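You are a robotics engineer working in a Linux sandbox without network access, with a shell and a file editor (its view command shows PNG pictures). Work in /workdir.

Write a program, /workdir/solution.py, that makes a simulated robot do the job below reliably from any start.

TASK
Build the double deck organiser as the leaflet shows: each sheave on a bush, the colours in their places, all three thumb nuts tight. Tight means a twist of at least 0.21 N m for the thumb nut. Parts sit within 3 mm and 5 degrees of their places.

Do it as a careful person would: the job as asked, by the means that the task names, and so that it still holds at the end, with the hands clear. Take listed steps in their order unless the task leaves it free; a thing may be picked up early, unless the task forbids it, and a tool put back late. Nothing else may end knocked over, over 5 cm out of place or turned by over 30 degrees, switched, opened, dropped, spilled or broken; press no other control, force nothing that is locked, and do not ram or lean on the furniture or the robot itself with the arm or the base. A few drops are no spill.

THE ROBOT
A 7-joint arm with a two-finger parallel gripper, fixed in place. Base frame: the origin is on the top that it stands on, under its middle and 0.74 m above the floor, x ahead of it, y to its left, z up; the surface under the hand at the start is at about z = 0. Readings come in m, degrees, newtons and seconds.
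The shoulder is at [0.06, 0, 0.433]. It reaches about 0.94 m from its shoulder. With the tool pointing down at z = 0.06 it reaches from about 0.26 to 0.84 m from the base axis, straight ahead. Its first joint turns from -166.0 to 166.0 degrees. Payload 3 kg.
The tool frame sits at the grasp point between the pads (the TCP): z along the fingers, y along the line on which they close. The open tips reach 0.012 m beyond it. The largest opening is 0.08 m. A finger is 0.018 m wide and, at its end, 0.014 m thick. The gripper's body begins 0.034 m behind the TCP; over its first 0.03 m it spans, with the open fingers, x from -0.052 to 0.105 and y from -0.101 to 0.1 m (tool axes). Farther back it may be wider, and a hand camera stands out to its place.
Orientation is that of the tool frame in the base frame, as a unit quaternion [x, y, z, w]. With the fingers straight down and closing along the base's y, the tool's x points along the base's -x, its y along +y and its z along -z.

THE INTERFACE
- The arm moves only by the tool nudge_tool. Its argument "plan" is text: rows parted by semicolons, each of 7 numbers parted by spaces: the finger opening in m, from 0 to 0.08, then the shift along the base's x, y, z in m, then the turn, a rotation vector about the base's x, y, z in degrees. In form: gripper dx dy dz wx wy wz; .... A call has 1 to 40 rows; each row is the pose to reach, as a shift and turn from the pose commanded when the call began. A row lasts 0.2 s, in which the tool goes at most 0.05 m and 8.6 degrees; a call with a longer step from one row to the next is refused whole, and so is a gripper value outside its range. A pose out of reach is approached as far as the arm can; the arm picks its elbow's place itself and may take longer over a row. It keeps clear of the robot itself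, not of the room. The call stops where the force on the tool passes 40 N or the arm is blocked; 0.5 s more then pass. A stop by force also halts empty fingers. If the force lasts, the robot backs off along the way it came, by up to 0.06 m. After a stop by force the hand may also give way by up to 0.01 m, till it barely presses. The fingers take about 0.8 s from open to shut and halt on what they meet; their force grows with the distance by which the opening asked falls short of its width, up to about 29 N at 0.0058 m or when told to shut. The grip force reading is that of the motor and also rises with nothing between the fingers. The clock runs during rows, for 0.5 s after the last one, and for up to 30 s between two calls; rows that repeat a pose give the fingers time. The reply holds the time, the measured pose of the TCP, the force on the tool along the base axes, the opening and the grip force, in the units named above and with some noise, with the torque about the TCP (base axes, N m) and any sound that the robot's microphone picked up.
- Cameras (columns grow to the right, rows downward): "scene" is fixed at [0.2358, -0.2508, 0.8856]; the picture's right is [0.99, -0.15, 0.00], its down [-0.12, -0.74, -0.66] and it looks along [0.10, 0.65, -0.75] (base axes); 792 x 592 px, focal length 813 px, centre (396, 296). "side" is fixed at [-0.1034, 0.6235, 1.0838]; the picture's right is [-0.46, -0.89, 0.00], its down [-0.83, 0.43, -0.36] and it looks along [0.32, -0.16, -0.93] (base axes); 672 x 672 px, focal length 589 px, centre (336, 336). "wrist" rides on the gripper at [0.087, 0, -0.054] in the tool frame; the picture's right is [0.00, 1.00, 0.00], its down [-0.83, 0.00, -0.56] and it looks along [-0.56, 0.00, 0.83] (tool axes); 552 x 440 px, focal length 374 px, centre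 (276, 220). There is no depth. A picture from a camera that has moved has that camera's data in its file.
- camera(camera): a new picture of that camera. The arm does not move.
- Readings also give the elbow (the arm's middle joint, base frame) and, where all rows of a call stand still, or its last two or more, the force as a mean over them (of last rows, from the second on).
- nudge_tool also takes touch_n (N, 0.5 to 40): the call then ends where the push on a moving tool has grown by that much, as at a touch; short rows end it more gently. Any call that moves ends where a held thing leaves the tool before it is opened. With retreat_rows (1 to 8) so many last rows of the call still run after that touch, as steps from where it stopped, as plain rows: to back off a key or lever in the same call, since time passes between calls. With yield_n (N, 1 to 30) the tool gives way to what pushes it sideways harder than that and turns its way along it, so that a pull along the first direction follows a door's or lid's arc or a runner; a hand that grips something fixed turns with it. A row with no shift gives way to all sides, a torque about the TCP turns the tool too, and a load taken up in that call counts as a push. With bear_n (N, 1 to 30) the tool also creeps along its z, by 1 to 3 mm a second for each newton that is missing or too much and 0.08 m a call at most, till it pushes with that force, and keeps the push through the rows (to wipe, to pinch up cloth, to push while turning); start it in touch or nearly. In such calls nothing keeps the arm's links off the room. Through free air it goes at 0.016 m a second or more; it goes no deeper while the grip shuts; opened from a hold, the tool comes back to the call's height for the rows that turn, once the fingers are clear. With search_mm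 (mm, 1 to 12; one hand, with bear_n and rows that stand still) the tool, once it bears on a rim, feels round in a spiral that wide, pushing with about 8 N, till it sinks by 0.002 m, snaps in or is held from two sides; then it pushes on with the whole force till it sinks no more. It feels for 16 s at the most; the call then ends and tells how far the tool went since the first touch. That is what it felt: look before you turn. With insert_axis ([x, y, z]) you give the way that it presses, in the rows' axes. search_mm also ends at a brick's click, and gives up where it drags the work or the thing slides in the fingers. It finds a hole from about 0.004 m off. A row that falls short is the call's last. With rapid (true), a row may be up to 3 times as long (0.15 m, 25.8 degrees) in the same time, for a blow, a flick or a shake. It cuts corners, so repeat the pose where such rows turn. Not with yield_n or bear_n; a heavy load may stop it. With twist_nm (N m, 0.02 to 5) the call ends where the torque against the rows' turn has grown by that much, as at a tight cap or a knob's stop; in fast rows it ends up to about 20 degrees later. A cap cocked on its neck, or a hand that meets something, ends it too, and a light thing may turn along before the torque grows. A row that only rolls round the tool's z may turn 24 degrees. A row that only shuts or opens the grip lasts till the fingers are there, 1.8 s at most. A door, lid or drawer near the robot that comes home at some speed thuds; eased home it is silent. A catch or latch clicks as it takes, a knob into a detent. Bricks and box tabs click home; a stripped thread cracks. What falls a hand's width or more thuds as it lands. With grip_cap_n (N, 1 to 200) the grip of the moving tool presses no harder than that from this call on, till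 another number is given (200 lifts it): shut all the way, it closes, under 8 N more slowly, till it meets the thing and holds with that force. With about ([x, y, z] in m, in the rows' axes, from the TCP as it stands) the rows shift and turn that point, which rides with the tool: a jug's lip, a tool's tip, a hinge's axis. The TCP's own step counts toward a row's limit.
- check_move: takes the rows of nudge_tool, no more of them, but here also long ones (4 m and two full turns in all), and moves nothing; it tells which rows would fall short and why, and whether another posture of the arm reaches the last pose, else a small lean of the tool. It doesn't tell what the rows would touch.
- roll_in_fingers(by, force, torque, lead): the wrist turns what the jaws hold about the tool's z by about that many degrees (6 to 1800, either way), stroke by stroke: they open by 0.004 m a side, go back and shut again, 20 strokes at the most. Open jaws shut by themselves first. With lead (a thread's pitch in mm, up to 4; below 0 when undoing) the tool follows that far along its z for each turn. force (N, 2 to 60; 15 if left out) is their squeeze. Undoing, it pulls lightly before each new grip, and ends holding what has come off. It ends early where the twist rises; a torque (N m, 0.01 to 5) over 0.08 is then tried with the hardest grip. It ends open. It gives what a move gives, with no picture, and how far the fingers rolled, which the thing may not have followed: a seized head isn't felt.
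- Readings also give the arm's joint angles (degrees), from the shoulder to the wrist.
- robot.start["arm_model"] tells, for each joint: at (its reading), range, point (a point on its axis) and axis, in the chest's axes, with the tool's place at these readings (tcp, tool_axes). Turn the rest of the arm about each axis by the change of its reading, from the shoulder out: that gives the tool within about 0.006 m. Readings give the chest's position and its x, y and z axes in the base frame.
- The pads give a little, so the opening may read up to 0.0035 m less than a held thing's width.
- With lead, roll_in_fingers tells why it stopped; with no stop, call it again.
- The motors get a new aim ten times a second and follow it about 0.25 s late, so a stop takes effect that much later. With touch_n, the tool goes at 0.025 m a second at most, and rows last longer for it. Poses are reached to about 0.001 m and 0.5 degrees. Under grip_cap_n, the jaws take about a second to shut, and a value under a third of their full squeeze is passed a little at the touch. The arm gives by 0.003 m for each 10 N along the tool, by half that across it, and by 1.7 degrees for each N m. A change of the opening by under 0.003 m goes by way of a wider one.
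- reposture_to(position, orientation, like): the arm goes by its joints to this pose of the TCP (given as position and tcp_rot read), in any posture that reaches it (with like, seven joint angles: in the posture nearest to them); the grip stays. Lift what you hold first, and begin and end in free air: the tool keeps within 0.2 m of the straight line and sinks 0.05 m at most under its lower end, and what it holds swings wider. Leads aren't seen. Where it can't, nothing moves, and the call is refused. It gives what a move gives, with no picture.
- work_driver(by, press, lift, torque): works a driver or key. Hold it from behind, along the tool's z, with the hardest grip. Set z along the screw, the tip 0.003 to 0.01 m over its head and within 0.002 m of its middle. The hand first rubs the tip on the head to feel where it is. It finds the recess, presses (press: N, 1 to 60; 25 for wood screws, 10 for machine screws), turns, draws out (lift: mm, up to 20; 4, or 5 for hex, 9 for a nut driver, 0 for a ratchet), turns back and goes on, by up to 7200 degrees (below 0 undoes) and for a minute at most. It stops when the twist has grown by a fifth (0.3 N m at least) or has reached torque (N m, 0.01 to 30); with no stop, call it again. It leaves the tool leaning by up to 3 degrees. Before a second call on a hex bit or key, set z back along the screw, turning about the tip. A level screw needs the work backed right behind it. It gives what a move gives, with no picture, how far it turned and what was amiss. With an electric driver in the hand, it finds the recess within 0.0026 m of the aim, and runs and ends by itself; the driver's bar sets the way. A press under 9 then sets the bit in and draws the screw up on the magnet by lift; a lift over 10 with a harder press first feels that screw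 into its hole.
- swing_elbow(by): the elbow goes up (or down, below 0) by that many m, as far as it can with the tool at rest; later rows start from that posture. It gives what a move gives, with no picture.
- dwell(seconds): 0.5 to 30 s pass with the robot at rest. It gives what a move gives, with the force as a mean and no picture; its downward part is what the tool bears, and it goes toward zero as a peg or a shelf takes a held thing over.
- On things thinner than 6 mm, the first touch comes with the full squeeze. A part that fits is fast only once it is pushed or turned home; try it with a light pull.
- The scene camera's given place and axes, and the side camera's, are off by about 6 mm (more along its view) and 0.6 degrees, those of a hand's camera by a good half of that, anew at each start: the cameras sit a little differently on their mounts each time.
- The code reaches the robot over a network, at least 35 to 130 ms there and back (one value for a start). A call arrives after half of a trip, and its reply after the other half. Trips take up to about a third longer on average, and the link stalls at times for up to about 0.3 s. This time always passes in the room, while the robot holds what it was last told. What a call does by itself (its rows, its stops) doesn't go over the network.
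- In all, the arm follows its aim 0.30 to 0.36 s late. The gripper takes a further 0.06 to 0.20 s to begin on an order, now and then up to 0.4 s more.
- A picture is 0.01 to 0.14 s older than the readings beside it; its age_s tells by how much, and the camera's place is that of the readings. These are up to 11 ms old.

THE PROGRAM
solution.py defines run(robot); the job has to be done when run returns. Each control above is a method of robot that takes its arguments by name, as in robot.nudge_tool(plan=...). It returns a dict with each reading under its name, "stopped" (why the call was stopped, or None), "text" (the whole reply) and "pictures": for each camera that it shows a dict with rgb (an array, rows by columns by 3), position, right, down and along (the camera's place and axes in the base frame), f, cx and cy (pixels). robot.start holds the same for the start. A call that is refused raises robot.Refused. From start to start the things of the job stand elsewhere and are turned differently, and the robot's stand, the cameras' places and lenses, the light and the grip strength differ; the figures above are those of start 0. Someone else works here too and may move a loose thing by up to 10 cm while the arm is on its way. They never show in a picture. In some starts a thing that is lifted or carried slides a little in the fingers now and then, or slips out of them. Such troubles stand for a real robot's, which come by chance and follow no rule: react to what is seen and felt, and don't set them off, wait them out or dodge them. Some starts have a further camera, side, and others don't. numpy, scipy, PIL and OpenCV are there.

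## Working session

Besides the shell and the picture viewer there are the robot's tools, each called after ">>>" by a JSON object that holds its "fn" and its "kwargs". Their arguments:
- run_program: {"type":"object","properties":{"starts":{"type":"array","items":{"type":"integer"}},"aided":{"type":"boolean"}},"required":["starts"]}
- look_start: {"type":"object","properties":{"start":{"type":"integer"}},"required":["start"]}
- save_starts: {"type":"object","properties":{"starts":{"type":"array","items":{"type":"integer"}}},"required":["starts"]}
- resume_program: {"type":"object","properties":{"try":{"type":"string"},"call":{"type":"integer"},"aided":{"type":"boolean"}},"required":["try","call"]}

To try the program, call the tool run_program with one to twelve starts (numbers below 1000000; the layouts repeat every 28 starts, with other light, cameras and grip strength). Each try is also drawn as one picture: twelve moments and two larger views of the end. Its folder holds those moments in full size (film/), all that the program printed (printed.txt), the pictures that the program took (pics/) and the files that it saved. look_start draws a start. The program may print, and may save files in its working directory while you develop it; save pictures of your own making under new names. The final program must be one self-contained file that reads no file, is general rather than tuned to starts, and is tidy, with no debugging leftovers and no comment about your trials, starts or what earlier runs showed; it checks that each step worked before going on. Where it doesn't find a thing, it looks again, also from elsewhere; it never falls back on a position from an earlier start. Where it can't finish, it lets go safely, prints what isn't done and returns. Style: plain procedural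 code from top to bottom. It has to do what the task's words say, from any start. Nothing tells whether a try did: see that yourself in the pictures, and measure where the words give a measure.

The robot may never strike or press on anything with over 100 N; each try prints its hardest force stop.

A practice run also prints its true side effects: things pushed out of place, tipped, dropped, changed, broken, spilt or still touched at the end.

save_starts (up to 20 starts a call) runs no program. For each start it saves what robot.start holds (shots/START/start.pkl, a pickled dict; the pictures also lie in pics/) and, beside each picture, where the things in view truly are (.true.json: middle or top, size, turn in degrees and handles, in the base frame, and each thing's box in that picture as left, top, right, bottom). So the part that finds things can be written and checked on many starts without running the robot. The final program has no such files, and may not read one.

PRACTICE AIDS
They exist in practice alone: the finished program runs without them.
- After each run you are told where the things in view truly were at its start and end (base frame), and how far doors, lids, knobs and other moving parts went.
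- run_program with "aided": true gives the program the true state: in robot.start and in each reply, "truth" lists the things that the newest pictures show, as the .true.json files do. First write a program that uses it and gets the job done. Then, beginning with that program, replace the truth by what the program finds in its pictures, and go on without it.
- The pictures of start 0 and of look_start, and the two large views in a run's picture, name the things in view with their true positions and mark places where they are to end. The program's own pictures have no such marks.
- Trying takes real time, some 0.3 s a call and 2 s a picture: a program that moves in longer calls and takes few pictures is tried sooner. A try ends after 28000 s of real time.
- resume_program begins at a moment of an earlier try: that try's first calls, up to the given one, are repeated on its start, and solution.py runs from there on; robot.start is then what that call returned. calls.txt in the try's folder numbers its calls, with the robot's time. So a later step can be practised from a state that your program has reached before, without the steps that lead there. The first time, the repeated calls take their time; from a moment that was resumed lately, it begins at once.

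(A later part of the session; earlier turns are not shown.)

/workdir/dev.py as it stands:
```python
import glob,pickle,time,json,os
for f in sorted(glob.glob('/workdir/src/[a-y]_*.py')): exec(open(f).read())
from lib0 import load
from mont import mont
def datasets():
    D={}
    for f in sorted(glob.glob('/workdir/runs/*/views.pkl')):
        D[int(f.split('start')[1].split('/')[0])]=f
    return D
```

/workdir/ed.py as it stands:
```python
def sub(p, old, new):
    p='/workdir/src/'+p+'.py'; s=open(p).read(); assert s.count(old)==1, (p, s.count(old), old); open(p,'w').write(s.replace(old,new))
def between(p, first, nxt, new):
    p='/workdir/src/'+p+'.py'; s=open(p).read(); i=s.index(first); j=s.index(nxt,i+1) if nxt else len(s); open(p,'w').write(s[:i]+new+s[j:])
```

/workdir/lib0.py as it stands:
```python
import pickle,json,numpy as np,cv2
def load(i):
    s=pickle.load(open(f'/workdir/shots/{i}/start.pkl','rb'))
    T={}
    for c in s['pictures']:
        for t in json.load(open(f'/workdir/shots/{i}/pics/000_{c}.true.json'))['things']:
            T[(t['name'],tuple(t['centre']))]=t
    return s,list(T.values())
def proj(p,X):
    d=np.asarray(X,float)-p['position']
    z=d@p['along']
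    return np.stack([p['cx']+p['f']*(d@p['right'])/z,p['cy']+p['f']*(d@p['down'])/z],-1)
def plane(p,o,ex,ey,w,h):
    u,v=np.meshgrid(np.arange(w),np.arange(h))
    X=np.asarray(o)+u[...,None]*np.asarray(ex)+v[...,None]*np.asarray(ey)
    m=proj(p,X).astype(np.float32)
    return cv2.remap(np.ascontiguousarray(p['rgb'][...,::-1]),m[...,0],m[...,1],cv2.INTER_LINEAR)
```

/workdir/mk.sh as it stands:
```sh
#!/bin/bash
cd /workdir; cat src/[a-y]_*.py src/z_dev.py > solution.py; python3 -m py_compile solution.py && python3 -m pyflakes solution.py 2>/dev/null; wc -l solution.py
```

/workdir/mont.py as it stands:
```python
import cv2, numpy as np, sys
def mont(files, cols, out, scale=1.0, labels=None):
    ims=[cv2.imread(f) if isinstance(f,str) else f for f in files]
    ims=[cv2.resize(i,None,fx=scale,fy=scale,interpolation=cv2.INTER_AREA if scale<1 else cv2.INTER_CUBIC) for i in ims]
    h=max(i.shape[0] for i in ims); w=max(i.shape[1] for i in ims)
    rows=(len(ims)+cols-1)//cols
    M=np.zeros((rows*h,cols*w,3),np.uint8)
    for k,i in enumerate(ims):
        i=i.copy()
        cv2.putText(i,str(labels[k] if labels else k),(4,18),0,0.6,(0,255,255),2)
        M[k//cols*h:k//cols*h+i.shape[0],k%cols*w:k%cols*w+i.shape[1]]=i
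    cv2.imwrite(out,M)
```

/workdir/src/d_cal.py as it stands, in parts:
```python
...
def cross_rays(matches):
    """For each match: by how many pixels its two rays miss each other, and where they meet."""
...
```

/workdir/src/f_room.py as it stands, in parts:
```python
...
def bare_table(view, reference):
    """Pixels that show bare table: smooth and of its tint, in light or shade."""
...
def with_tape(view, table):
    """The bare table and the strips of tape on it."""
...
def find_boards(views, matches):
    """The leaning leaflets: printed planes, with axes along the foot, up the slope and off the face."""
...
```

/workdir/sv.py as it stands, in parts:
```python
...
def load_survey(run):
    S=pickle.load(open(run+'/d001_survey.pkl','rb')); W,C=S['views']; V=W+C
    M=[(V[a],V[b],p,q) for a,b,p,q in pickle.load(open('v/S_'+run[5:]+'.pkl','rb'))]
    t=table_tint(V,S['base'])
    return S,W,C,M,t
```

```bash
cd /workdir; cat src/f_room.py src/g_survey.py; cat r36.py sv.py
```

```text
# ---------------------------------------------------------------- what stands in the way

def tint(rgb):
    """Colour without brightness."""
    level = np.log(np.asarray(rgb, np.float32) + 8.0)
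    return np.stack([level[..., 1] - level[..., 0], level[..., 1] - level[..., 2]], axis=-1)


def table_tint(views, base):
    """The tint of the table, taken from round the base."""
    grid = level_grid(base, (0.2, 0.08), 0.004, 0.0, base[2])
    beside = (abs((grid - on_base(base, [0, 0, 0])) @ turn_z(base[2])) > np.add(WOOD, 0.015)).any(axis=2)
    pictures = [from_above(view, grid) for view in views]
    return np.median(np.concatenate([tint(rgb[seen & beside]) for rgb, seen in pictures]), axis=0)


def long_patches(mask, pixels):
    _, patches, boxes, _ = cv2.connectedComponentsWithStats(mask)
    return mask * (np.hypot(boxes[:, cv2.CC_STAT_WIDTH], boxes[:, cv2.CC_STAT_HEIGHT]) > pixels)[patches]


def bare_table(view, reference):
    """Pixels that show bare table: smooth and of its tint, in light or shade."""
    rgb = cv2.GaussianBlur(view["rgb"].astype(np.float32), (0, 0), 1.2)
    level = np.log(rgb + 25.0)
    rough = np.sqrt(sum((cv2.Sobel(level, -1, n, 1 - n, scale=1 / 8) ** 2).sum(axis=2) for n in (0, 1)))
    smooth = (rough < 0.035) & view["free"]
    off = tint(rgb) - reference
    alike = smooth & (np.linalg.norm(off, axis=2) < 0.08)
    if alike.mean() < 0.03:
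        return alike
    off -= np.median(off[alike], axis=0)
    shade = np.log(rgb[..., 1] + 8.0) - np.log(np.median(rgb[..., 1][alike]) + 8.0)
    warm = 0.05 + 0.22 * (-shade).clip(0, 0.7)
    alike = smooth & (off[..., 0] > -warm) & (off[..., 0] < 0.08) & (abs(off[..., 1]) < 0.09) & (shade > -1.2)
    alike = cv2.morphologyEx((alike & (shade < 0.7)).astype(np.uint8), cv2.MORPH_OPEN, np.ones((5, 5)))
    return long_patches(alike, 70) > 0


def with_tape(view, table):
    """The bare table and the strips of tape on it."""
    rgb = cv2.GaussianBlur(view["rgb"].astype(np.float32), (0, 0), 1.2)
    hue = cv2.cvtColor(rgb / 255.0, cv2.COLOR_RGB2HSV)[..., 0]
    tape = long_patches(((redness(rgb) > 0.1) & (hue > 16) & (hue < 40)).astype(np.uint8), 100)
    gaps = cv2.morphologyEx(table.astype(np.uint8), cv2.MORPH_CLOSE, np.ones((21, 21)))
    return table | (cv2.dilate(tape, np.ones((11, 11))) & gaps > 0)


def table_votes(views, points):
    """How many views see bare table through each point, and how many can tell at all."""
    table, seen = np.zeros((2, *points.shape[:2]), np.float32)
    for view in views:
        pixels = project(view, points)
        visible = sample(view["telling"], pixels) > 0.99
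        table += visible * sample(view["table"], pixels)
        seen += visible
    return table, seen


def discount(views, points):
    """Pixels that show a known thing, the hull of these points, tell nothing of the table."""
    for view in views:
        ahead = points[(points - view["eye"]) @ view["axes"][:, 2] > 0.03]
        if len(ahead) > 2:
            hull = cv2.convexHull(project(view, ahead).round().astype(np.int32))
            cv2.fillConvexPoly(view["telling"], hull, 0)
            cv2.polylines(view["telling"], [hull], True, 0, 9)


def block(low, high, spacing):
    """Points on the faces of a box."""
    axes = [np.linspace(a, b, 2 + int((b - a) / spacing)) for a, b in zip(low, high)]
    points = np.stack(np.meshgrid(*axes), axis=-1).reshape(-1, 3)
    return points[(np.isclose(points, low) | np.isclose(points, high)).any(axis=1)]


def drum(radius, low, high, spacing):
    """Points on the side of a cylinder about z."""
    ring = circle(radius, int(2 * np.pi * radius / spacing) + 1)[0]
    return np.array([[p.real, p.imag, z] for z in np.linspace(low, high, 2 + int((high - low) / spacing)) for p in ring])


def body(part):
    """Points on a part's surface."""
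    top = HEIGHT[part["kind"]] / 2
    if part["kind"] == "plate":
        points = block((-PLATE[0], -PLATE[1], -top), (PLATE[0], PLATE[1], top), 0.007)
    elif part["kind"] == "nut":
        points = np.r_[drum(WIDTH["nut"] / 2, COLLAR[1] - top, top, 0.005), drum(COLLAR[0], -top, COLLAR[1] - top, 0.005)]
    else:
        points = drum(WIDTH[part["kind"]] / 2, -top, top, 0.005)
    return part["at"] + points @ part["axes"].T


def rack_under(plate):
    """Points round the stretch of the rack on which a plate lies."""
    return block((-0.072, -0.036, 0), (0.072, 0.036, RACK_TOP), 0.03) @ plate["axes"].T + plate["at"] * [1, 1, 0]


def find_boards(views, matches):
    """The leaning leaflets: printed planes, with axes along the foot, up the slope and off the face."""
    misses, points = cross_rays(matches)
    points = points[(abs(misses) < 0.7) & (points[:, 2] > 0.02)]
    chance = np.random.default_rng(0)
    boards = []
    while len(points) > 25 and len(boards) < 3:
        trios = points[chance.integers(len(points), size=(3000, 3))]
        normals = np.cross(trios[:, 1] - trios[:, 0], trios[:, 2] - trios[:, 0])
        normals /= np.linalg.norm(normals, axis=1)[:, None] + 1e-12
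        offsets = points[None] - trios[:, :1]
        on = (abs(np.einsum("ijk,ik->ij", offsets, normals)) < 0.003) & (np.linalg.norm(offsets, axis=2) < 0.25)
        on = on[(on.sum(axis=1) * (abs(abs(normals[:, 2]) - 0.5) < 0.25)).argmax()]
        if on.sum() < 25:
            break
        middle = np.median(points[on], axis=0)
        centroid = points[on].mean(axis=0)
        normal = np.linalg.svd(points[on] - centroid, full_matrices=False)[2][2]
        normal *= np.sign(normal[2])
        along = np.cross(UP, normal) / np.hypot(*normal[:2])
        slope = np.cross(normal, along)
        foot = centroid + along * ((middle - centroid) @ along) - slope * centroid[2] / slope[2]
        steps = np.arange(-0.6, 0.6001, 0.002)
        strip = foot + steps[:, None] * along + np.arange(0.02, 0.11, 0.005)[:, None, None] * slope
        table, seen = table_votes(views, strip)
        beside = steps[table.sum(axis=0) > 0.3 * seen.sum(axis=0) - 0.1]
        ends = beside[beside < 0].max(initial=-0.6) + 0.003, beside[beside > 0].min(initial=0.6) - 0.003
        board = {"foot": foot, "axes": np.column_stack([along, slope, normal]), "ends": ends}
        if 0.25 < normal[2] < 0.75 and ends[1] - ends[0] > 0.1:
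            boards.append(board)
        local = (points - foot) @ board["axes"]
        points = points[~on & ~((abs(local[:, 2]) < 0.03) & (local[:, 0] > ends[0]) & (local[:, 0] < ends[1]))]
    return boards


def find_walls(views, grid, bare):
    """Long straight edges of the table with wood beyond them, as (point, outward normal)."""
    wood = sum(seen * np.where(redness(rgb) > 0.15, 1.0, -1.0) for rgb, seen in (from_above(v, grid) for v in views)) > 0
    wide = cv2.morphologyEx(wood.astype(np.uint8), cv2.MORPH_OPEN, np.ones((25, 25)))
    rim = (wide > cv2.erode(wide, np.ones((3, 3)))) & (cv2.dilate(bare.astype(np.uint8), np.ones((9, 9))) > 0)
    points, table = grid[rim][:, :2], grid[bare][::20, :2]
    chance = np.random.default_rng(0)
    walls = []
    for _ in range(4):
        if len(points) < 80:
            break
        pairs = points[chance.integers(len(points), size=(300, 2))]
        pairs = pairs[np.linalg.norm(pairs[:, 0] - pairs[:, 1], axis=1) > 0.01]
        normals = (pairs[:, 1] - pairs[:, 0])[:, ::-1] * [1, -1]
        normals /= np.linalg.norm(normals, axis=1)[:, None]
        on = abs(np.einsum("ijk,ik->ij", points[None] - pairs[:, :1], normals)) < 0.003
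        on = on[on.sum(axis=1).argmax()]
        point = points[on].mean(axis=0)
        normal = np.linalg.svd(points[on] - point, full_matrices=False)[2][-1]
        normal *= np.sign(normal @ point)
        if on.sum() >= 80 and np.mean((table - point) @ normal > 0.01) < 0.01:
            walls.append((point, normal))
        points = points[~on]
    return walls


def board_heights(board, grid):
    """Height of a leaflet over each cell; -1 beside it."""
    offsets = grid - board["foot"]
    along, normal = offsets @ board["axes"][:, 0], board["axes"][:, 2]
    height = -(offsets @ normal) / normal[2]
    inside = (along > board["ends"][0]) & (along < board["ends"][1]) & (height > 0)
    return np.where(inside, np.minimum(height, BOARD_TOP), -1.0)


def map_room(views, matches, base, reference):
    """The table as a grid, with the leaflets, the robot's stand and the walls."""
    for view in views:
        view["table"], view["telling"] = with_tape(view, bare_table(view, reference)), view["free"].astype(np.uint8)
    grid = level_grid(base, 0.66, CELL, 0.0)
    fixed, beyond = np.full((2, *grid.shape[:2]), -1.0, np.float32)
    for board in find_boards(views, matches):
        fixed = np.maximum(fixed, board_heights(board, grid), dtype=np.float32)
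        beyond = np.maximum(beyond, (grid - board["foot"]) @ np.cross(UP, board["axes"][:, 0]) - BOARD_DEPTH)
        face = block((board["ends"][0], 0, -0.001), (board["ends"][1], BOARD_TOP / board["axes"][2, 1], 0), 0.04)
        discount(views, face @ board["axes"].T + board["foot"])
    low, high = STAND
    fixed[((grid > low) & (grid < high))[..., :2].all(axis=2)] = high[2]
    fixed[np.linalg.norm((grid - SHOULDER)[..., :2], axis=2) < COLUMN] = SHOULDER[2]
    discount(views, block(np.subtract(low, (0.03, 0.03, 0.06)), np.add(high, (0.03, 0.03, 0.0)), 0.05))
    table, seen = table_votes(views, grid)
    for point, normal in find_walls(views, grid, table > 0.3 * seen):
        beyond = np.maximum(beyond, (grid[..., :2] - point) @ normal)
    return {"grid": grid, "fixed": fixed, "beyond": beyond, "open": (fixed < 0) & (beyond < 0),
            "bare": table > 0.3 * seen}


def map_other_things(room, views, base, parts):
    """Add whatever else stands on the table, as high as no view sees the table through it."""
    discount(views, on_base(base, block((-WOOD[0], -WOOD[1], 0), WOOD, 0.05)))
    discount(views, on_base(base, block((STUDS[2], -0.004, 0), (STUDS[0], 0.004, STUD_TOP), 0.05)))
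    for part in parts:
        discount(views, body(part))
        if part["kind"] == "plate":
            discount(views, rack_under(part))
    table, seen = table_votes(views, room["grid"])
    covered = (table <= 0.3 * seen) & (seen > 1) & (cv2.erode(room["open"].astype(np.uint8), np.ones((11, 11))) > 0)
    levels, tops = np.arange(0.004, 0.125, 0.004), []
    for feet in np.array_split(room["grid"][covered], 1 + np.count_nonzero(covered) // 20000):
        table, seen = table_votes(views, feet[:, None] + levels[:, None] * UP)
        tops.append(0.004 * np.cumprod((table <= 0.2 * seen) & (seen > 1), axis=1).sum(axis=1))
    things = np.full(covered.shape, -1.0, np.float32)
    things[covered] = np.concatenate(tops)
    things[long_patches((things > 0.032).astype(np.uint8), 22) == 0] = -1.0
    things[things > levels[-2]] = BOARD_TOP
    things[abs((room["grid"] - on_base(base, [0, 0, 0])) @ turn_z(base[2])[:, 0]) > WORK_AREA[0] + 0.07] = BOARD_TOP
    room["fixed"] = np.maximum(room["fixed"], cv2.dilate(things, disc(2)))
    room["foreign"] = cv2.dilate(long_patches(covered.astype(np.uint8), 22), disc(2)) > 0
    room["fixed"][room["beyond"] > WALL_GAP] = 9.0
    room["rack"] = room["round rack"] = heights_of(room, [rack_under(part) for part in parts if part["at"][2] > RACK_TOP])


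def disc(radius):
    return (np.hypot(*np.mgrid[-radius:radius + 1, -radius:radius + 1]) <= radius + 0.3).astype(np.uint8)


def cells(room, points):
    """Rows and columns of the room's grid under these points."""
    index = np.rint((points[..., :2] - room["grid"][0, 0, :2]) / CELL).astype(np.int32).clip(0, len(room["grid"]) - 1)
    return index[..., 1], index[..., 0]


def heights_of(room, solids):
    """How high these solids, each the hull of its points, stand over each cell; -1 beside them."""
    heights = np.full(room["fixed"].shape, -1.0, np.float32)
    for points in sorted(solids, key=lambda p: p[:, 2].max()):
        cv2.fillConvexPoly(heights, cv2.convexHull(np.column_stack(cells(room, points)[::-1])), points[:, 2].max())
    return heights


def update_rack(room, views, part):
    """The rack is a frame under the plates: it is not where these views show the table or where a part reaches down."""
    if part["kind"] == "plate" and abs(body(part)[:, 2].min() - RACK_TOP) < 0.002 and part["axes"][2, 2] > 0.99:
        room["round rack"] = np.maximum(room["round rack"], heights_of(room, [rack_under(part)]))
    rack = room["round rack"] > 0
    if rack.any():
        table, _ = table_votes(views, room["grid"][rack][None] + np.array([0.003, 0.008])[:, None, None] * UP)
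        rack[rack] = table.sum(axis=0) < 1.5
        low = body(part)[body(part)[:, 2] < RACK_TOP - 0.003]
        rack &= heights_of(room, [low] if len(low) else []) < 0
        rack = cv2.morphologyEx(rack.astype(np.uint8), cv2.MORPH_OPEN, disc(1))
        room["rack"] = np.where(rack, room["round rack"], np.float32(-1.0))


# ---------------------------------------------------------------- looking round

def viewpoint(target, height, yaw, tilt):
    """The pose at which the camera, at this height, has the target in mid-picture."""
    axes = tool_axes([0, 0, 0, yaw, 0, tilt])
    along = axes @ CAMERA_AXES[:, 2]
    eye = np.r_[target[:2], 0.0] + along * height / along[2]
    place = eye - axes @ CAMERA_IN_TOOL
    return np.r_[place, yaw_within_range(yaw, place), 0.0, tilt]


def locate_base(job):
    """Rough place and line of the base, seen from close to the robot: (x, y, yaw)."""
    here = job["pose"]
    hints = [(0.0, *here[:2], 0.0)]
    for name, picture in job["robot"].start["pictures"].items():
        if name != "wrist":
            view = {"rgb": picture["rgb"], "f": picture["f"], "centre": np.array([picture["cx"], picture["cy"]]),
                    "eye": np.array(picture["position"]), "free": np.ones(picture["rgb"].shape[:2], bool),
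                    "axes": np.column_stack([picture["right"], picture["down"], picture["along"]])}
            hints.append(spot_base(view, (0, 0), 0.8, range(0, 180, 9), 0.005))
    first = bearing(max(hints)[1:3])
    move(job, np.r_[here[:2], max(here[2], HIGH), here[3:]])
    move(job, np.r_[turn_z(bearing(here)) @ [NEAR, 0, HIGH], here[3:]])
    for swing in (0, 35, -35, 70, -70, 105, -105, 140, -140):
        angle = wrap(first + swing)
        pose = np.r_[turn_z(angle) @ [NEAR, 0, HIGH], angle, 0.0, 5.0]
        if objection(job, [pose]) or not move(job, pose):
            continue
        view = take_view(job)
        score, x, y, yaw = spot_base(view, turn_z(angle) @ [0.55, 0, 0], 0.42, range(0, 180, 6), 0.004)
        if score > 0.5:
            return np.array(spot_base(view, (x, y), 0.16, yaw + np.arange(-5, 6), 0.001)[1:])
    return None


def survey(job, base, looks):
    """Take pictures round the base. A look is (along, across, height, yaw, tilt), with
    along, across and yaw counted away from the robot."""
    along = turn_z(base[2])[:, 0]
    across = np.cross(UP, along)
    along, across = (axis * np.copysign(1.0, axis[:2] @ base[:2]) for axis in (along, across))
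    hand = np.cross(across, along)[2]
    views = []
    for a, b, height, yaw, tilt in looks:
        pose = viewpoint(np.r_[base[:2], 0.0] + a * along + b * across, height, bearing(across) + hand * yaw, tilt)
        if not objection(job, [pose]) and move(job, pose):
            views.append(take_view(job))
    return views
from sv import *
def one(run):
    S,W,C,M,t=load_survey(run)
    for v in W: v["table"], v["telling"] = with_tape(v, bare_table(v, t)), v["free"].astype(np.uint8)
    B=find_boards(W,M); im=np.full((52,640,3),255,np.uint8)
    misses, points = cross_rays(M); points = points[(abs(misses) < 0.7) & (points[:, 2] > 0.02)]
    b=B[0]; along,slope,normal=b['axes'].T; base=np.r_[S['base'][:2],0]
    along=along*np.sign(along@base); foot=b['foot']+along*((base-b['foot'])@along)
    steps=np.arange(-0.85,0.43,0.002)[:640]
    strip = foot + steps[:, None] * along + np.arange(0.02, 0.11, 0.005)[:, None, None] * slope
    table, seen = table_votes(W, strip); r=table.sum(0)/seen.sum(0).clip(1e-6)
    for x in range(640):
        im[40-int(30*r[x]):40,x]=(120,200,120)
        if seen.sum(0)[x]<1: im[10:40,x]=200
    im[31]=0
    P=points[abs((points-foot)@normal)<.003]
    for p in P:
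        x=int(((p-foot)@along+.85)/.002)
        if 0<=x<640: im[41+int(np.clip(p[2]/.3,0,.99)*10),x]=(0,0,0)
    for b in B:
        e=[int(((b['foot']+b['axes'][:,0]*e-foot)@along+.85)/.002) for e in b['ends']]; cv2.line(im,(e[0],5),(e[1],5),(0,0,255),3)
    cv2.putText(im,run.split('start')[1],(2,22),0,.5,(255,0,0),1)
    return im
with Pool(2) as P: I=P.map(one,surveys(),1)
print(len(I)); I+=[I[0]*0]*(-len(I)%3); n=len(I)//3
cv2.imwrite('v/a.png',np.hstack([np.vstack(I[k*n:k*n+n]) for k in range(3)]))
from r8 import *
from multiprocessing import Pool
cv2.setNumThreads(1)
def surveys():
    R={}
    for f in sorted(glob.glob('v/S_*.pkl')): R[int(f.split('start')[1][:-4])]='runs/'+f[4:-4]
    return [R[k] for k in sorted(R)]
def load_survey(run):
    S=pickle.load(open(run+'/d001_survey.pkl','rb')); W,C=S['views']; V=W+C
    M=[(V[a],V[b],p,q) for a,b,p,q in pickle.load(open('v/S_'+run[5:]+'.pkl','rb'))]
    t=table_tint(V,S['base'])
    return S,W,C,M,t
```

```bash
cd /workdir; cp -r src src_v3; cat r5.py r8.py | head -80; cat src/z_dev.py; ls v/S_* | wc -l; time python3 r36.py
```

```text
from conv import *
import sys
def new_job(run):
    S = pickle.load(open(run + '/d001_survey.pkl', 'rb')); base = S['base']; room = S['room']; room['grid'] = level_grid(base, .66, CELL, 0)
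    room.setdefault('round rack', room['rack'].copy())
    V=S['views'][0] + S['views'][1]
    return {"room": room, "base": base, "parts": S['parts'], "tint": table_tint(V, base), "held": None, "failed": [], "searches": 0, "out of reach": [], "built": [on_base(base, block((-x, -y, 0), (x, y, z), 0.05)) for x, y, z in (WOOD, BED)], "pose": np.r_[base[:2], 0.2, bearing(base), 0, 0], "reading": {"opening": 0.08}}
def load_d(job,f):
    d=pickle.load(open(f,'rb')); job=dict(job)
    if 'parts' in d: job['parts']=d['parts']; job['built']=d['built']
    return d,job,[cview(v,job['tint']) for v in (d['views'][0] if 'views' in d else [d['view']])]
def crops(V,at,size=90,zoom=2):
    out=[]
    for v in V:
        u=project(v,at); out.append(cv2.resize(cv2.getRectSubPix(v['rgb'],(2*size,2*size),tuple(map(float,u))),None,fx=zoom,fy=zoom))
    return np.hstack(out)
def tl(p): return round(float(np.degrees(np.arccos(p['axes'][2,2].clip(-1,1)))))
if __name__=='__main__':
    job0=new_job('runs/021_start4'); rows=[]
    for n in (53,69,71):
        d,job,V=load_d(job0,f'runs/021_start4/d{n:03d}_inspect.pkl'); part=d['part']
        rows.append(crops(V,part['at'],70))
        spots = part["at"] + np.mgrid[-3:4, -3:4, -3:4].reshape(3, -1).T * 0.004
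        W=[without_hidden(job["room"], solid_heights(job), without_long_edges(v, part["kind"], part["at"]), part["at"][2]) for v in V]
        F=find_poses(W, part["name"], spots, 12000, 0, 3.0)
        print(n,[np.round(v['eye'],2) for v in V],[(np.round(p['at'],3).tolist(),tl(p),round(p['score'],2),has_its_colour(W,p),tone_of(W,p)) for p in (F[0],F[5],F[13])])
    cv2.imwrite('v/a.png',np.vstack(rows)[...,::-1])
from r5 import *
def draw_part(img,v,p,col):
    if p['kind']=='plate':
        pts=plate_outline()[0]; P=np.column_stack([pts.real,pts.imag,np.zeros(len(pts))])
    else: P=body(dict(p,at=np.zeros(3),axes=np.eye(3)))
    for u in project(v,p['at']+P@p['axes'].T): cv2.circle(img,(int(u[0]),int(u[1])),1,col,-1)
if __name__=='__main__':
    job0=new_job('runs/025_start0'); rows=[]
    for f in ('d053_search','d054_inspect'):
        d,job,V=load_d(job0,f'runs/025_start0/{f}.pkl'); ims=[]
        for v in V:
            im=v['rgb'].copy()
            for p in (d.get('found') or [d['seen']])[:1]: draw_part(im,v,p,(255,0,0))
            ims.append(im)
        rows.append(np.hstack(ims))
    cv2.imwrite('v/a.png',np.vstack(rows)[...,::-1])
    print([ {k:v for k,v in t.items() if k in('name','centre','tilt','yaw','size')} for t in d['truth'] if 'plate' in t['name']])


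# ---- dev only
import pickle as _pickle, time as _time
np.set_printoptions(suppress=True, linewidth=200)
_N = [0]
_LOG = []
_KEY = {"bush": "axle bush", "nut": "thumb nut"}
def _brief(job, p):
    if not p: return "-"
    s = f"({p['at'][0]:.4f},{p['at'][1]:.4f},{p['at'][2]:.4f} t{np.degrees(np.arccos(np.clip(p['axes'][2, 2], -1, 1))):.0f} s{p['score']:.2f}"
    T = [t for t in job["robot"].truth or [] if t["name"] == _KEY.get(p["name"], p["name"])]
    if T:
        t = min(T, key=lambda t: np.linalg.norm(t["centre"] - p["at"]))
        s += f" err{np.round(1e3 * (p['at'] - t['centre'])).astype(int)} T{t.get('tilt')}"
    return s + ")"
def trace(job, tag, **k):
    _N[0] += 1
    big = {a: b for a, b in k.items() if a in ("view", "views", "room", "found", "part", "parts", "built", "seen", "mount")}
    if big:
        def slim(v): return {a: b for a, b in v.items() if a not in ("table", "telling", "edges")}
        if "view" in big: big["view"] = slim(big["view"])
        if "views" in big: big["views"] = [[slim(v) for v in g] for g in big["views"]]
        if "room" in big: big["room"] = {a: (b.astype(np.float32) if b.dtype == float else b) for a, b in big["room"].items() if a != "grid"}
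        _pickle.dump(dict(k, **big, truth=job["robot"].truth), open(f"d{_N[0]:03d}_{tag}.pkl", "wb"))
    extra = ([f"seen={_brief(job, k['seen'])}"] if "seen" in k else []) + ([" ".join(_brief(job, p) for p in k["found"][:4])] if "found" in k else [])
    if tag == "inspect": extra.insert(0, f"n={len(k['views'][0])} exp={_brief(job, k['part'])}")
    if k.get("choice"): k["choice"] = {a: np.round(b, 3) for a, b in k["choice"].items()}
    print(f"#{_N[0]} {tag}", *(f"{a}={b}" for a, b in k.items() if a not in big), *extra, file=_LOG[0], flush=True)

class _Proxy:
    def __init__(s, r):
        s.r = r; s.start = r.start; s.Refused = r.Refused; s.n = 0; s.truth = r.start.get("truth"); s.t0 = _time.time()
    def __getattr__(s, name):
        f = getattr(s.r, name)
        def call(**k):
            s.n += 1
            if _time.time() - s.t0 > 4200: raise s.Refused("dev time limit")
            r = f(**k)
            if isinstance(r, dict) and r.get("truth"): s.truth = r["truth"]
            if name == "check_move":
                t = r if isinstance(r, str) else r.get("text")
                if "fall short" in t: print(f"  {s.n} check {t[17:220]}", file=_LOG[0], flush=True)
            elif name != "camera":
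                o = {a: b for a, b in k.items() if a != "plan"}
                rows = k.get("plan", "").count(";") + 1
                print(f"  {s.n} {name[:5]} {rows} {o or ''} t{r['clock']:.0f}/{_time.time() - s.t0:.0f} {r['position']} F{r['force']} o{r['opening']} j3 {r['joint angles'][2]:.0f} j7 {r['joint angles'][6]:.0f} el {r['elbow'][2]:.2f}",
                      (r["stopped"] or "").replace("the force on the tool changed by as much as was asked; the commanded pose now lies on the row's line, as far along as the tool got","TOUCH"), *[f"{a}={r[a]}" for a in r if "sound" in a or "heard" in a], "OUT" * ("out of reach" in r["text"]), file=_LOG[0], flush=True)
            return r
        return call

_run = run
def run(robot):
    _LOG.append(open("log.txt", "w"))
    _run(_Proxy(robot))
45
31
real	0m8.802s
user	0m15.383s
sys	0m1.452s
```

View /workdir/v/a.png

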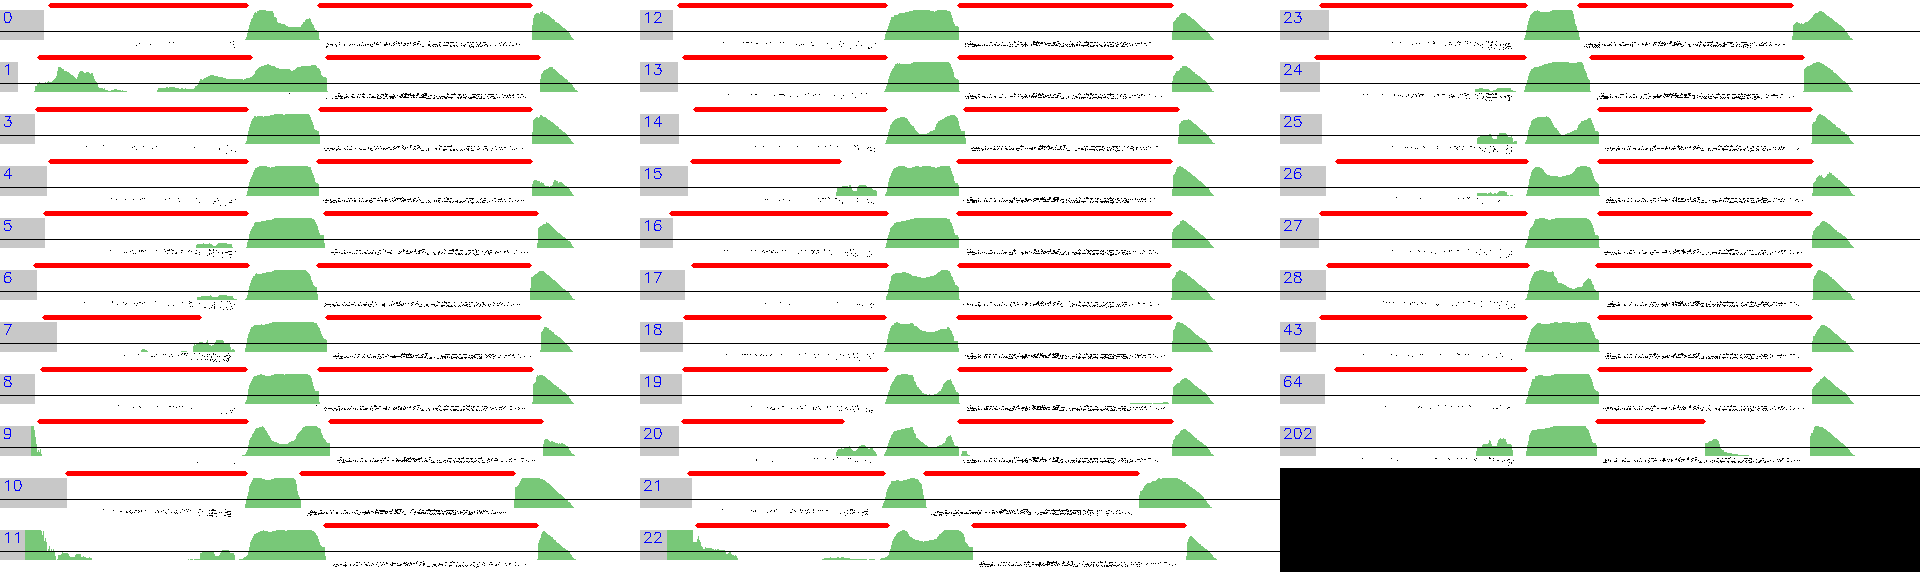

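```bash
cd /workdir; cat > /tmp/e.py <<'EOF'
import sys; sys.path.insert(0,'/workdir')
from ed import *
sub("f_room","""        beside = steps[table.sum(axis=0) > 0.3 * seen.sum(axis=0) - 0.1]
        ends = beside[beside < 0].max(initial=-0.6) + 0.003, beside[beside > 0].min(initial=0.6) - 0.003
        board = {"foot": foot, "axes": np.column_stack([along, slope, normal]), "ends": ends}
        if 0.25 < normal[2] < 0.75 and ends[1] - ends[0] > 0.1:
            boards.append(board)
        local = (points - foot) @ board["axes"]
""","""        axes = np.column_stack([along, slope, normal])
        local = (points - foot) @ axes
        gaps = local[abs(local[:, 2]) < 0.004, 0] - steps[:, None]
        amid_print = np.minimum(*((abs(gaps - side) < 0.03).sum(axis=1) for side in (-0.03, 0.03))) > 1
        beside = steps[ndimage.binary_opening((table.sum(axis=0) > 0.3 * seen.sum(axis=0) - 0.1) & ~amid_print, np.ones(9))]
        ends = beside[beside < 0].max(initial=-0.6) + 0.003, beside[beside > 0].min(initial=0.6) - 0.003
        if 0.25 < normal[2] < 0.75 and ends[1] - ends[0] > 0.1:
            boards.append({"foot": foot, "axes": axes, "ends": ends})
""")
EOF
python3 /tmp/e.py; ./mk.sh; head -20 conv.py; python3 r36.py
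```

```text
2101 solution.py
from dev import *
np.set_printoptions(suppress=True, precision=3, linewidth=200)
def trace(*a, **k): pass
import dev; dev.trace = trace
KEY = {"bush": "axle bush", "nut": "thumb nut"}
def cpart(p):
    if "axes" in p: return p
    k = p["kind"]
    if p["lying"]: return dict(new_part(p["name"], p["at"] + WIDTH[k] / 2 * UP, frames(turn_z(p["yaw"])[:, 0], UP), p.get("score", 0)))
    return dict(new_part(p["name"], p["at"] + HEIGHT[k] / 2 * UP, turn_z(p["yaw"]), p.get("score", 0)), sure=True)
def cview(v, t):
    v = dict(v, edges=picture_edges(v["rgb"])); return dict(v, table=bare_table(v, t), telling=v["free"])
_J = {}
def old_job(run):
    if run not in _J:
        _J.clear()
        S = pickle.load(open(run + '/d001_survey.pkl', 'rb')); base = S['base']
        room = S['room']; room['grid'] = level_grid(base, .66, CELL, 0)
        parts = [cpart(p) for p in S.get('found', S.get('parts'))]
        room["fixed"][room["beyond"] > WALL_GAP] = 9.0
31
```

View /workdir/v/a.png

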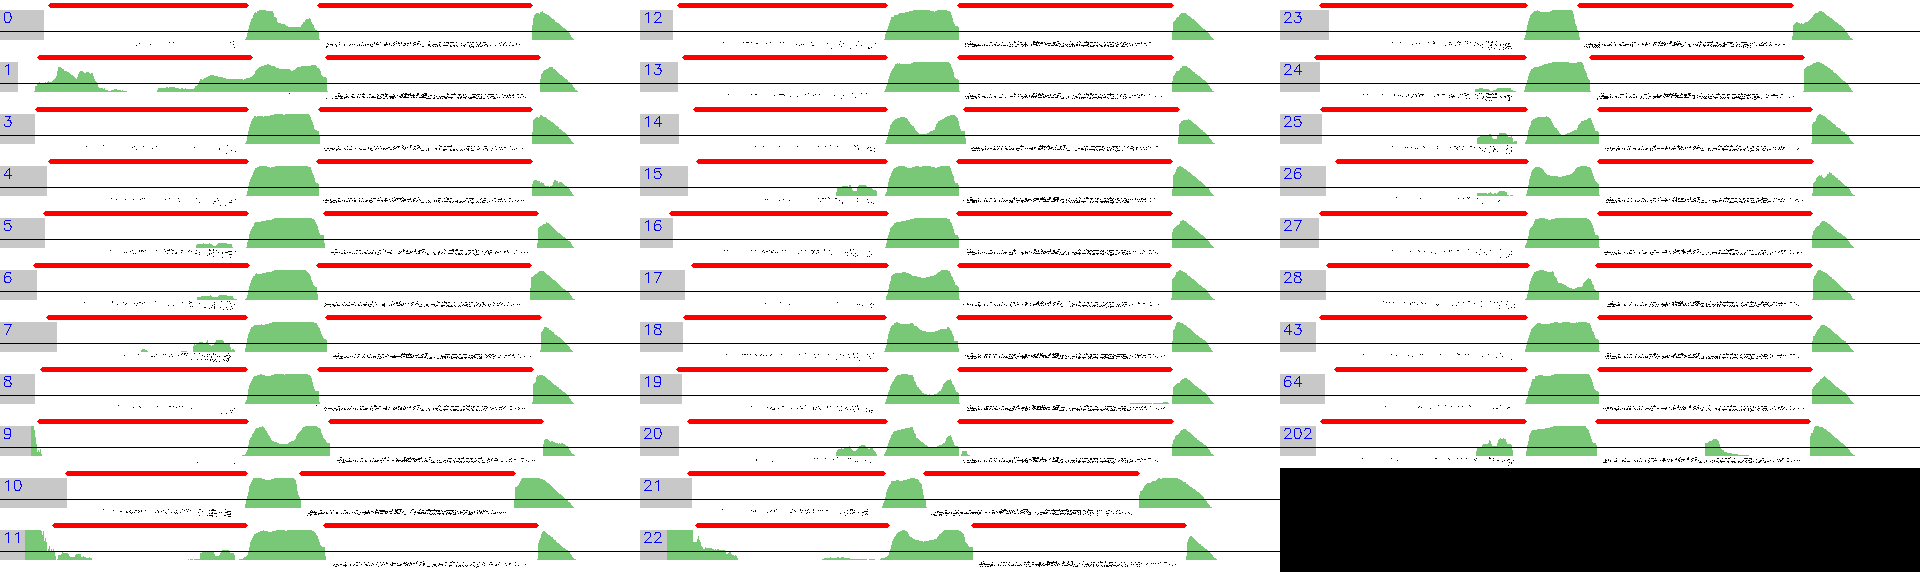

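```bash
cd /workdir; cat r34.py; cat > r37.py <<'EOF'
from sv import *
import dev
S,W,C,M,t=load_survey('runs/035_start202')
misses, points = cross_rays(M); points = points[(abs(misses) < 0.7) & (points[:, 2] > 0.02)]
for v in W: v["table"], v["telling"] = with_tape(v, bare_table(v, t)), v["free"].astype(np.uint8)
b=find_boards(W,M)[0]
L=(points-b['foot'])@b['axes']; print(b['ends'])
k=(abs(L[:,2])<0.02)&((L[:,0]<b['ends'][0])|(L[:,0]>b['ends'][1])); print(k.sum()); print(L[k][np.argsort(L[k][:,0])].T)
ims=[]
for v in W[:6]:
    im=v['rgb'].copy(); im[v['table']]=im[v['table']]*[0.6,1,0.6]; ims.append(im)
cv2.imwrite('v/a.png',np.vstack([np.hstack(ims[:3]),np.hstack(ims[3:])])[...,::-1])
EOF
python3 r37.py
```

```text
from r8 import *
run='runs/035_start202'
job=new_job(run); S=pickle.load(open(run+'/d001_survey.pkl','rb')); W=S['views'][0]; g=job['room']['grid']
H=height_map(job); im=cv2.applyColorMap(np.uint8(255*(H/.3).clip(0,1)),cv2.COLORMAP_JET); im[H<0]=255
im[(H<0)&~job['room']['bare']]=190
V=[cview(v,job['tint']) for v in W]
t=[]
for v in V:
    a=v['rgb'].copy(); m=with_tape(v,v['table']); a[m]=a[m]*[.6,1,.6]; t.append(cv2.resize(a[...,::-1],(276,220)))
t+= [t[0]*0]*(12-len(t))
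T=np.vstack([np.hstack(t[i:i+4]) for i in (0,4,8)])
cv2.imwrite('v/a.png',np.hstack([im[::-1][:660],T]))
M=match_features(S['views'][0]+S['views'][1])
for v in V: v['table']=with_tape(v,v['table'])
for b in find_boards(V,M): print(b)
(np.float64(-0.22299999999999964), np.float64(0.19900000000000073))
159
[[ 0.364  0.366  0.37   0.37   0.37   0.37   0.371  0.371  0.371  0.371  0.371  0.371  0.372  0.372  0.372  0.372  0.372  0.372  0.373  0.373  0.374  0.374  0.374  0.374  0.374  0.374  0.375  0.375
   0.376  0.376  0.377  0.377  0.377  0.377  0.377  0.377  0.378  0.378  0.378  0.38   0.382  0.383  0.383  0.383  0.388  0.389  0.39   0.39   0.392  0.393  0.393  0.393  0.393  0.394  0.396  0.396
   0.396  0.396  0.399  0.399  0.399  0.399  0.399  0.4    0.4    0.403  0.403  0.404  0.406  0.407  0.407  0.407  0.407  0.407  0.408  0.408  0.408  0.408  0.409  0.409  0.409  0.409  0.411  0.413
   0.413  0.413  0.413  0.413  0.414  0.414  0.415  0.415  0.417  0.417  0.417  0.419  0.419  0.427  0.44   0.44   0.441  0.442  0.442  0.442  0.445  0.445  0.452  0.453  0.453  0.456  0.456  0.459
   0.461  0.461  0.464  0.469  0.47   0.472  0.474  0.478  0.479  0.481  0.494  0.496  0.5    0.5    0.505  0.52   0.521  0.523  0.526  0.532  0.544  0.547  0.551  0.554  0.554  0.555  0.555  0.565
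   0.566  0.566  0.569  0.569  0.575  0.58   0.583  0.583  0.586  0.586  0.591  0.592  0.599  0.606  0.609  0.614  0.614  0.665  0.669]
 [ 0.122  0.118  0.209  0.176  0.176  0.182  0.175  0.175  0.188  0.188  0.174  0.191  0.096  0.179  0.193  0.274  0.178  0.178  0.258  0.181  0.096  0.285  0.285  0.186  0.181  0.094  0.18   0.093
   0.291  0.291  0.099  0.088  0.098  0.098  0.247  0.247  0.028  0.119  0.119  0.024  0.223  0.285  0.285  0.119  0.141  0.14   0.285  0.139  0.02   0.287  0.287  0.287  0.287  0.144  0.231  0.127
   0.225  0.285  0.119  0.025  0.29   0.128  0.118  0.044  0.116  0.293  0.139  0.289  0.057  0.032  0.056  0.233  0.13   0.056  0.155  0.155  0.081  0.247  0.229  0.285  0.285  0.127  0.173  0.235
   0.045  0.13   0.045  0.045  0.043  0.027  0.041  0.041  0.246  0.037  0.037  0.137  0.137  0.215  0.183  0.039  0.037  0.121  0.121  0.036  0.097  0.097  0.175  0.046  0.188  0.093  0.093  0.091
   0.061  0.061  0.095  0.054  0.043  0.04   0.036  0.039  0.06   0.144  0.098  0.057  0.143  0.143  0.123  0.042  0.118  0.036  0.075  0.12   0.065  0.073  0.034  0.075  0.075  0.11   0.11   0.137
   0.13   0.13   0.144  0.144  0.078  0.068  0.112  0.112  0.115  0.08   0.091  0.082  0.111  0.068  0.063  0.027  0.027  0.058  0.04 ]
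 [ 0.009 -0.001  0.002 -0.002 -0.002 -0.005 -0.004 -0.004 -0.004 -0.004 -0.008 -0.007 -0.007 -0.005 -0.006 -0.013 -0.007 -0.008 -0.005 -0.003 -0.003 -0.007 -0.007 -0.003 -0.005 -0.005 -0.008 -0.009
   0.001  0.001 -0.002 -0.003 -0.003 -0.004 -0.004 -0.004  0.011 -0.    -0.     0.003 -0.008 -0.015 -0.015 -0.002 -0.002 -0.004 -0.009 -0.007  0.007 -0.009 -0.009 -0.01  -0.01   0.005 -0.009 -0.001
  -0.008 -0.01  -0.007 -0.003 -0.008 -0.003 -0.009 -0.004 -0.012 -0.011 -0.011 -0.014 -0.003 -0.004 -0.004 -0.008 -0.003 -0.005 -0.011 -0.011 -0.02  -0.009 -0.012 -0.008 -0.008 -0.007 -0.012 -0.008
  -0.001 -0.004 -0.002 -0.002 -0.003 -0.002 -0.007 -0.007 -0.009 -0.014 -0.014 -0.016 -0.016 -0.013 -0.006 -0.001 -0.003 -0.002 -0.002 -0.005  0.001  0.001 -0.007 -0.004 -0.003 -0.005 -0.005 -0.011
  -0.003 -0.003 -0.011 -0.003 -0.003 -0.006 -0.013 -0.003 -0.007 -0.016 -0.001 -0.    -0.007 -0.007 -0.015 -0.001 -0.009 -0.002 -0.014  0.003 -0.005  0.005 -0.005 -0.006 -0.006 -0.008 -0.008 -0.005
  -0.007 -0.007 -0.007 -0.007 -0.005 -0.019 -0.004 -0.004 -0.006 -0.007 -0.007 -0.009  0.001 -0.008  0.001 -0.005 -0.005 -0.005 -0.002]]
```

View /workdir/v/a.png

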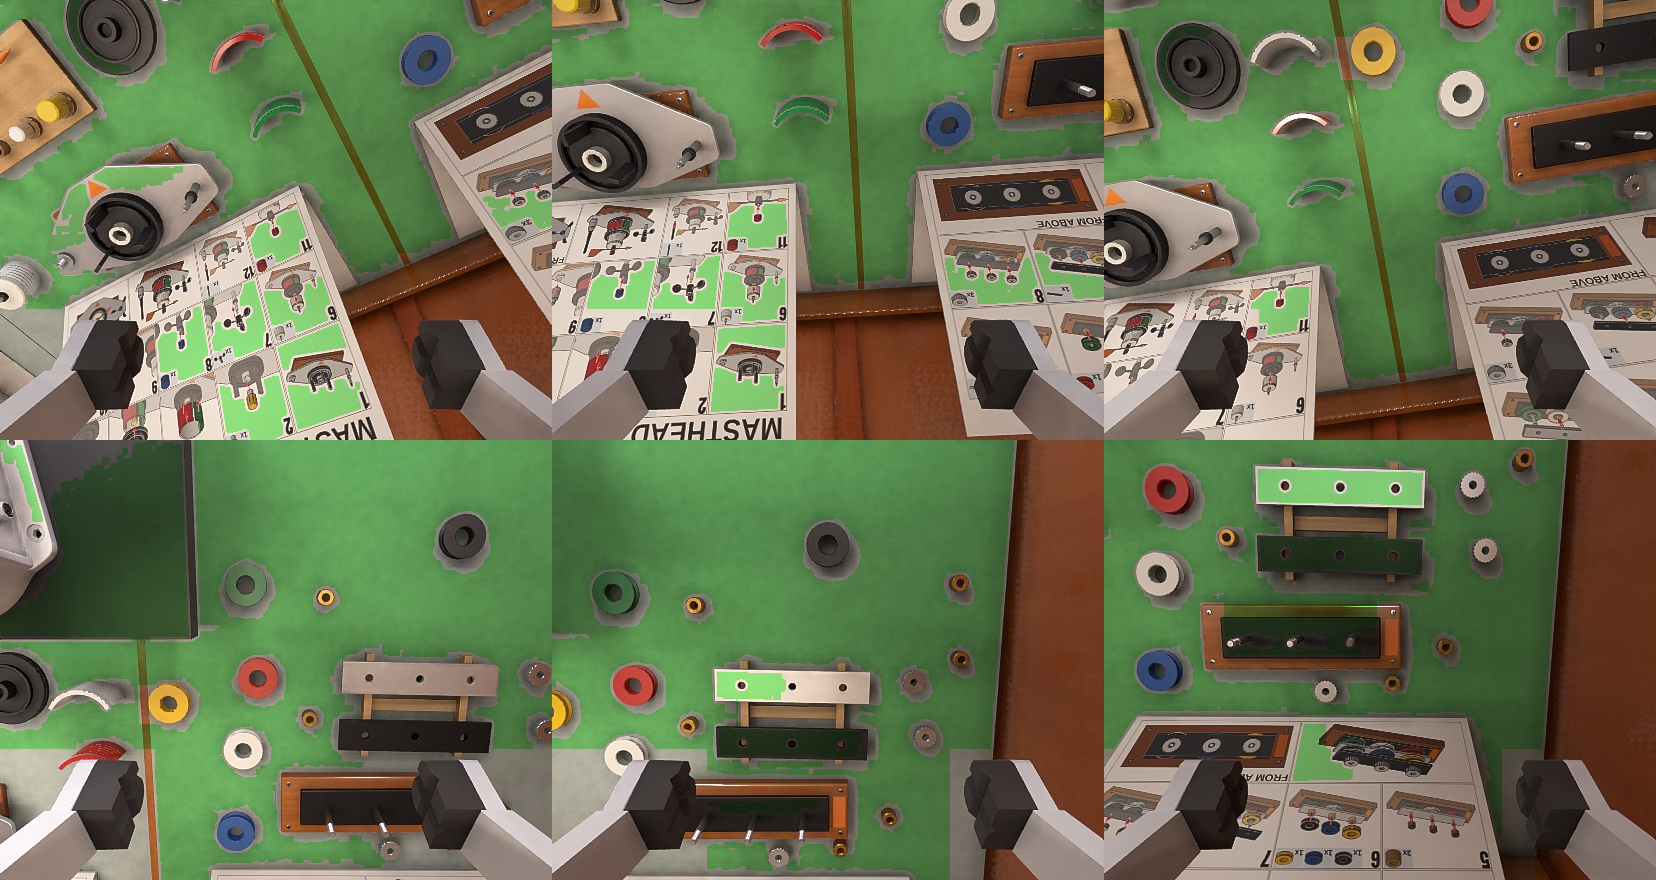

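```bash
cd /workdir; cat dev.py | head -20; cat > r37.py <<'EOF'
from sv import *
import dev, inspect as I_, re
src=open('src/f_room.py').read(); s=src[src.index('def find_boards'):src.index('def find_walls')]
s=s.replace("        if 0.25 < normal[2]","        print(on.sum(),normal,foot,ends)\n        if 0.25 < normal[2]")
exec(s)
S,W,C,M,t=load_survey('runs/035_start202')
for v in W: v["table"], v["telling"] = with_tape(v, bare_table(v, t)), v["free"].astype(np.uint8)
b=find_boards(W,M)
EOF
python3 r37.py
```

```text
import glob,pickle,time,json,os
for f in sorted(glob.glob('/workdir/src/[a-y]_*.py')): exec(open(f).read())
from lib0 import load
from mont import mont
def datasets():
    D={}
    for f in sorted(glob.glob('/workdir/runs/*/views.pkl')):
        D[int(f.split('start')[1].split('/')[0])]=f
    return D
503 [-0.868  0.004  0.497] [0.475 0.408 0.   ] (np.float64(-0.22299999999999964), np.float64(0.19900000000000073))
100 [-0.855 -0.008  0.518] [ 0.475 -0.003  0.   ] (np.float64(-0.0669999999999995), np.float64(0.33700000000000085))
```

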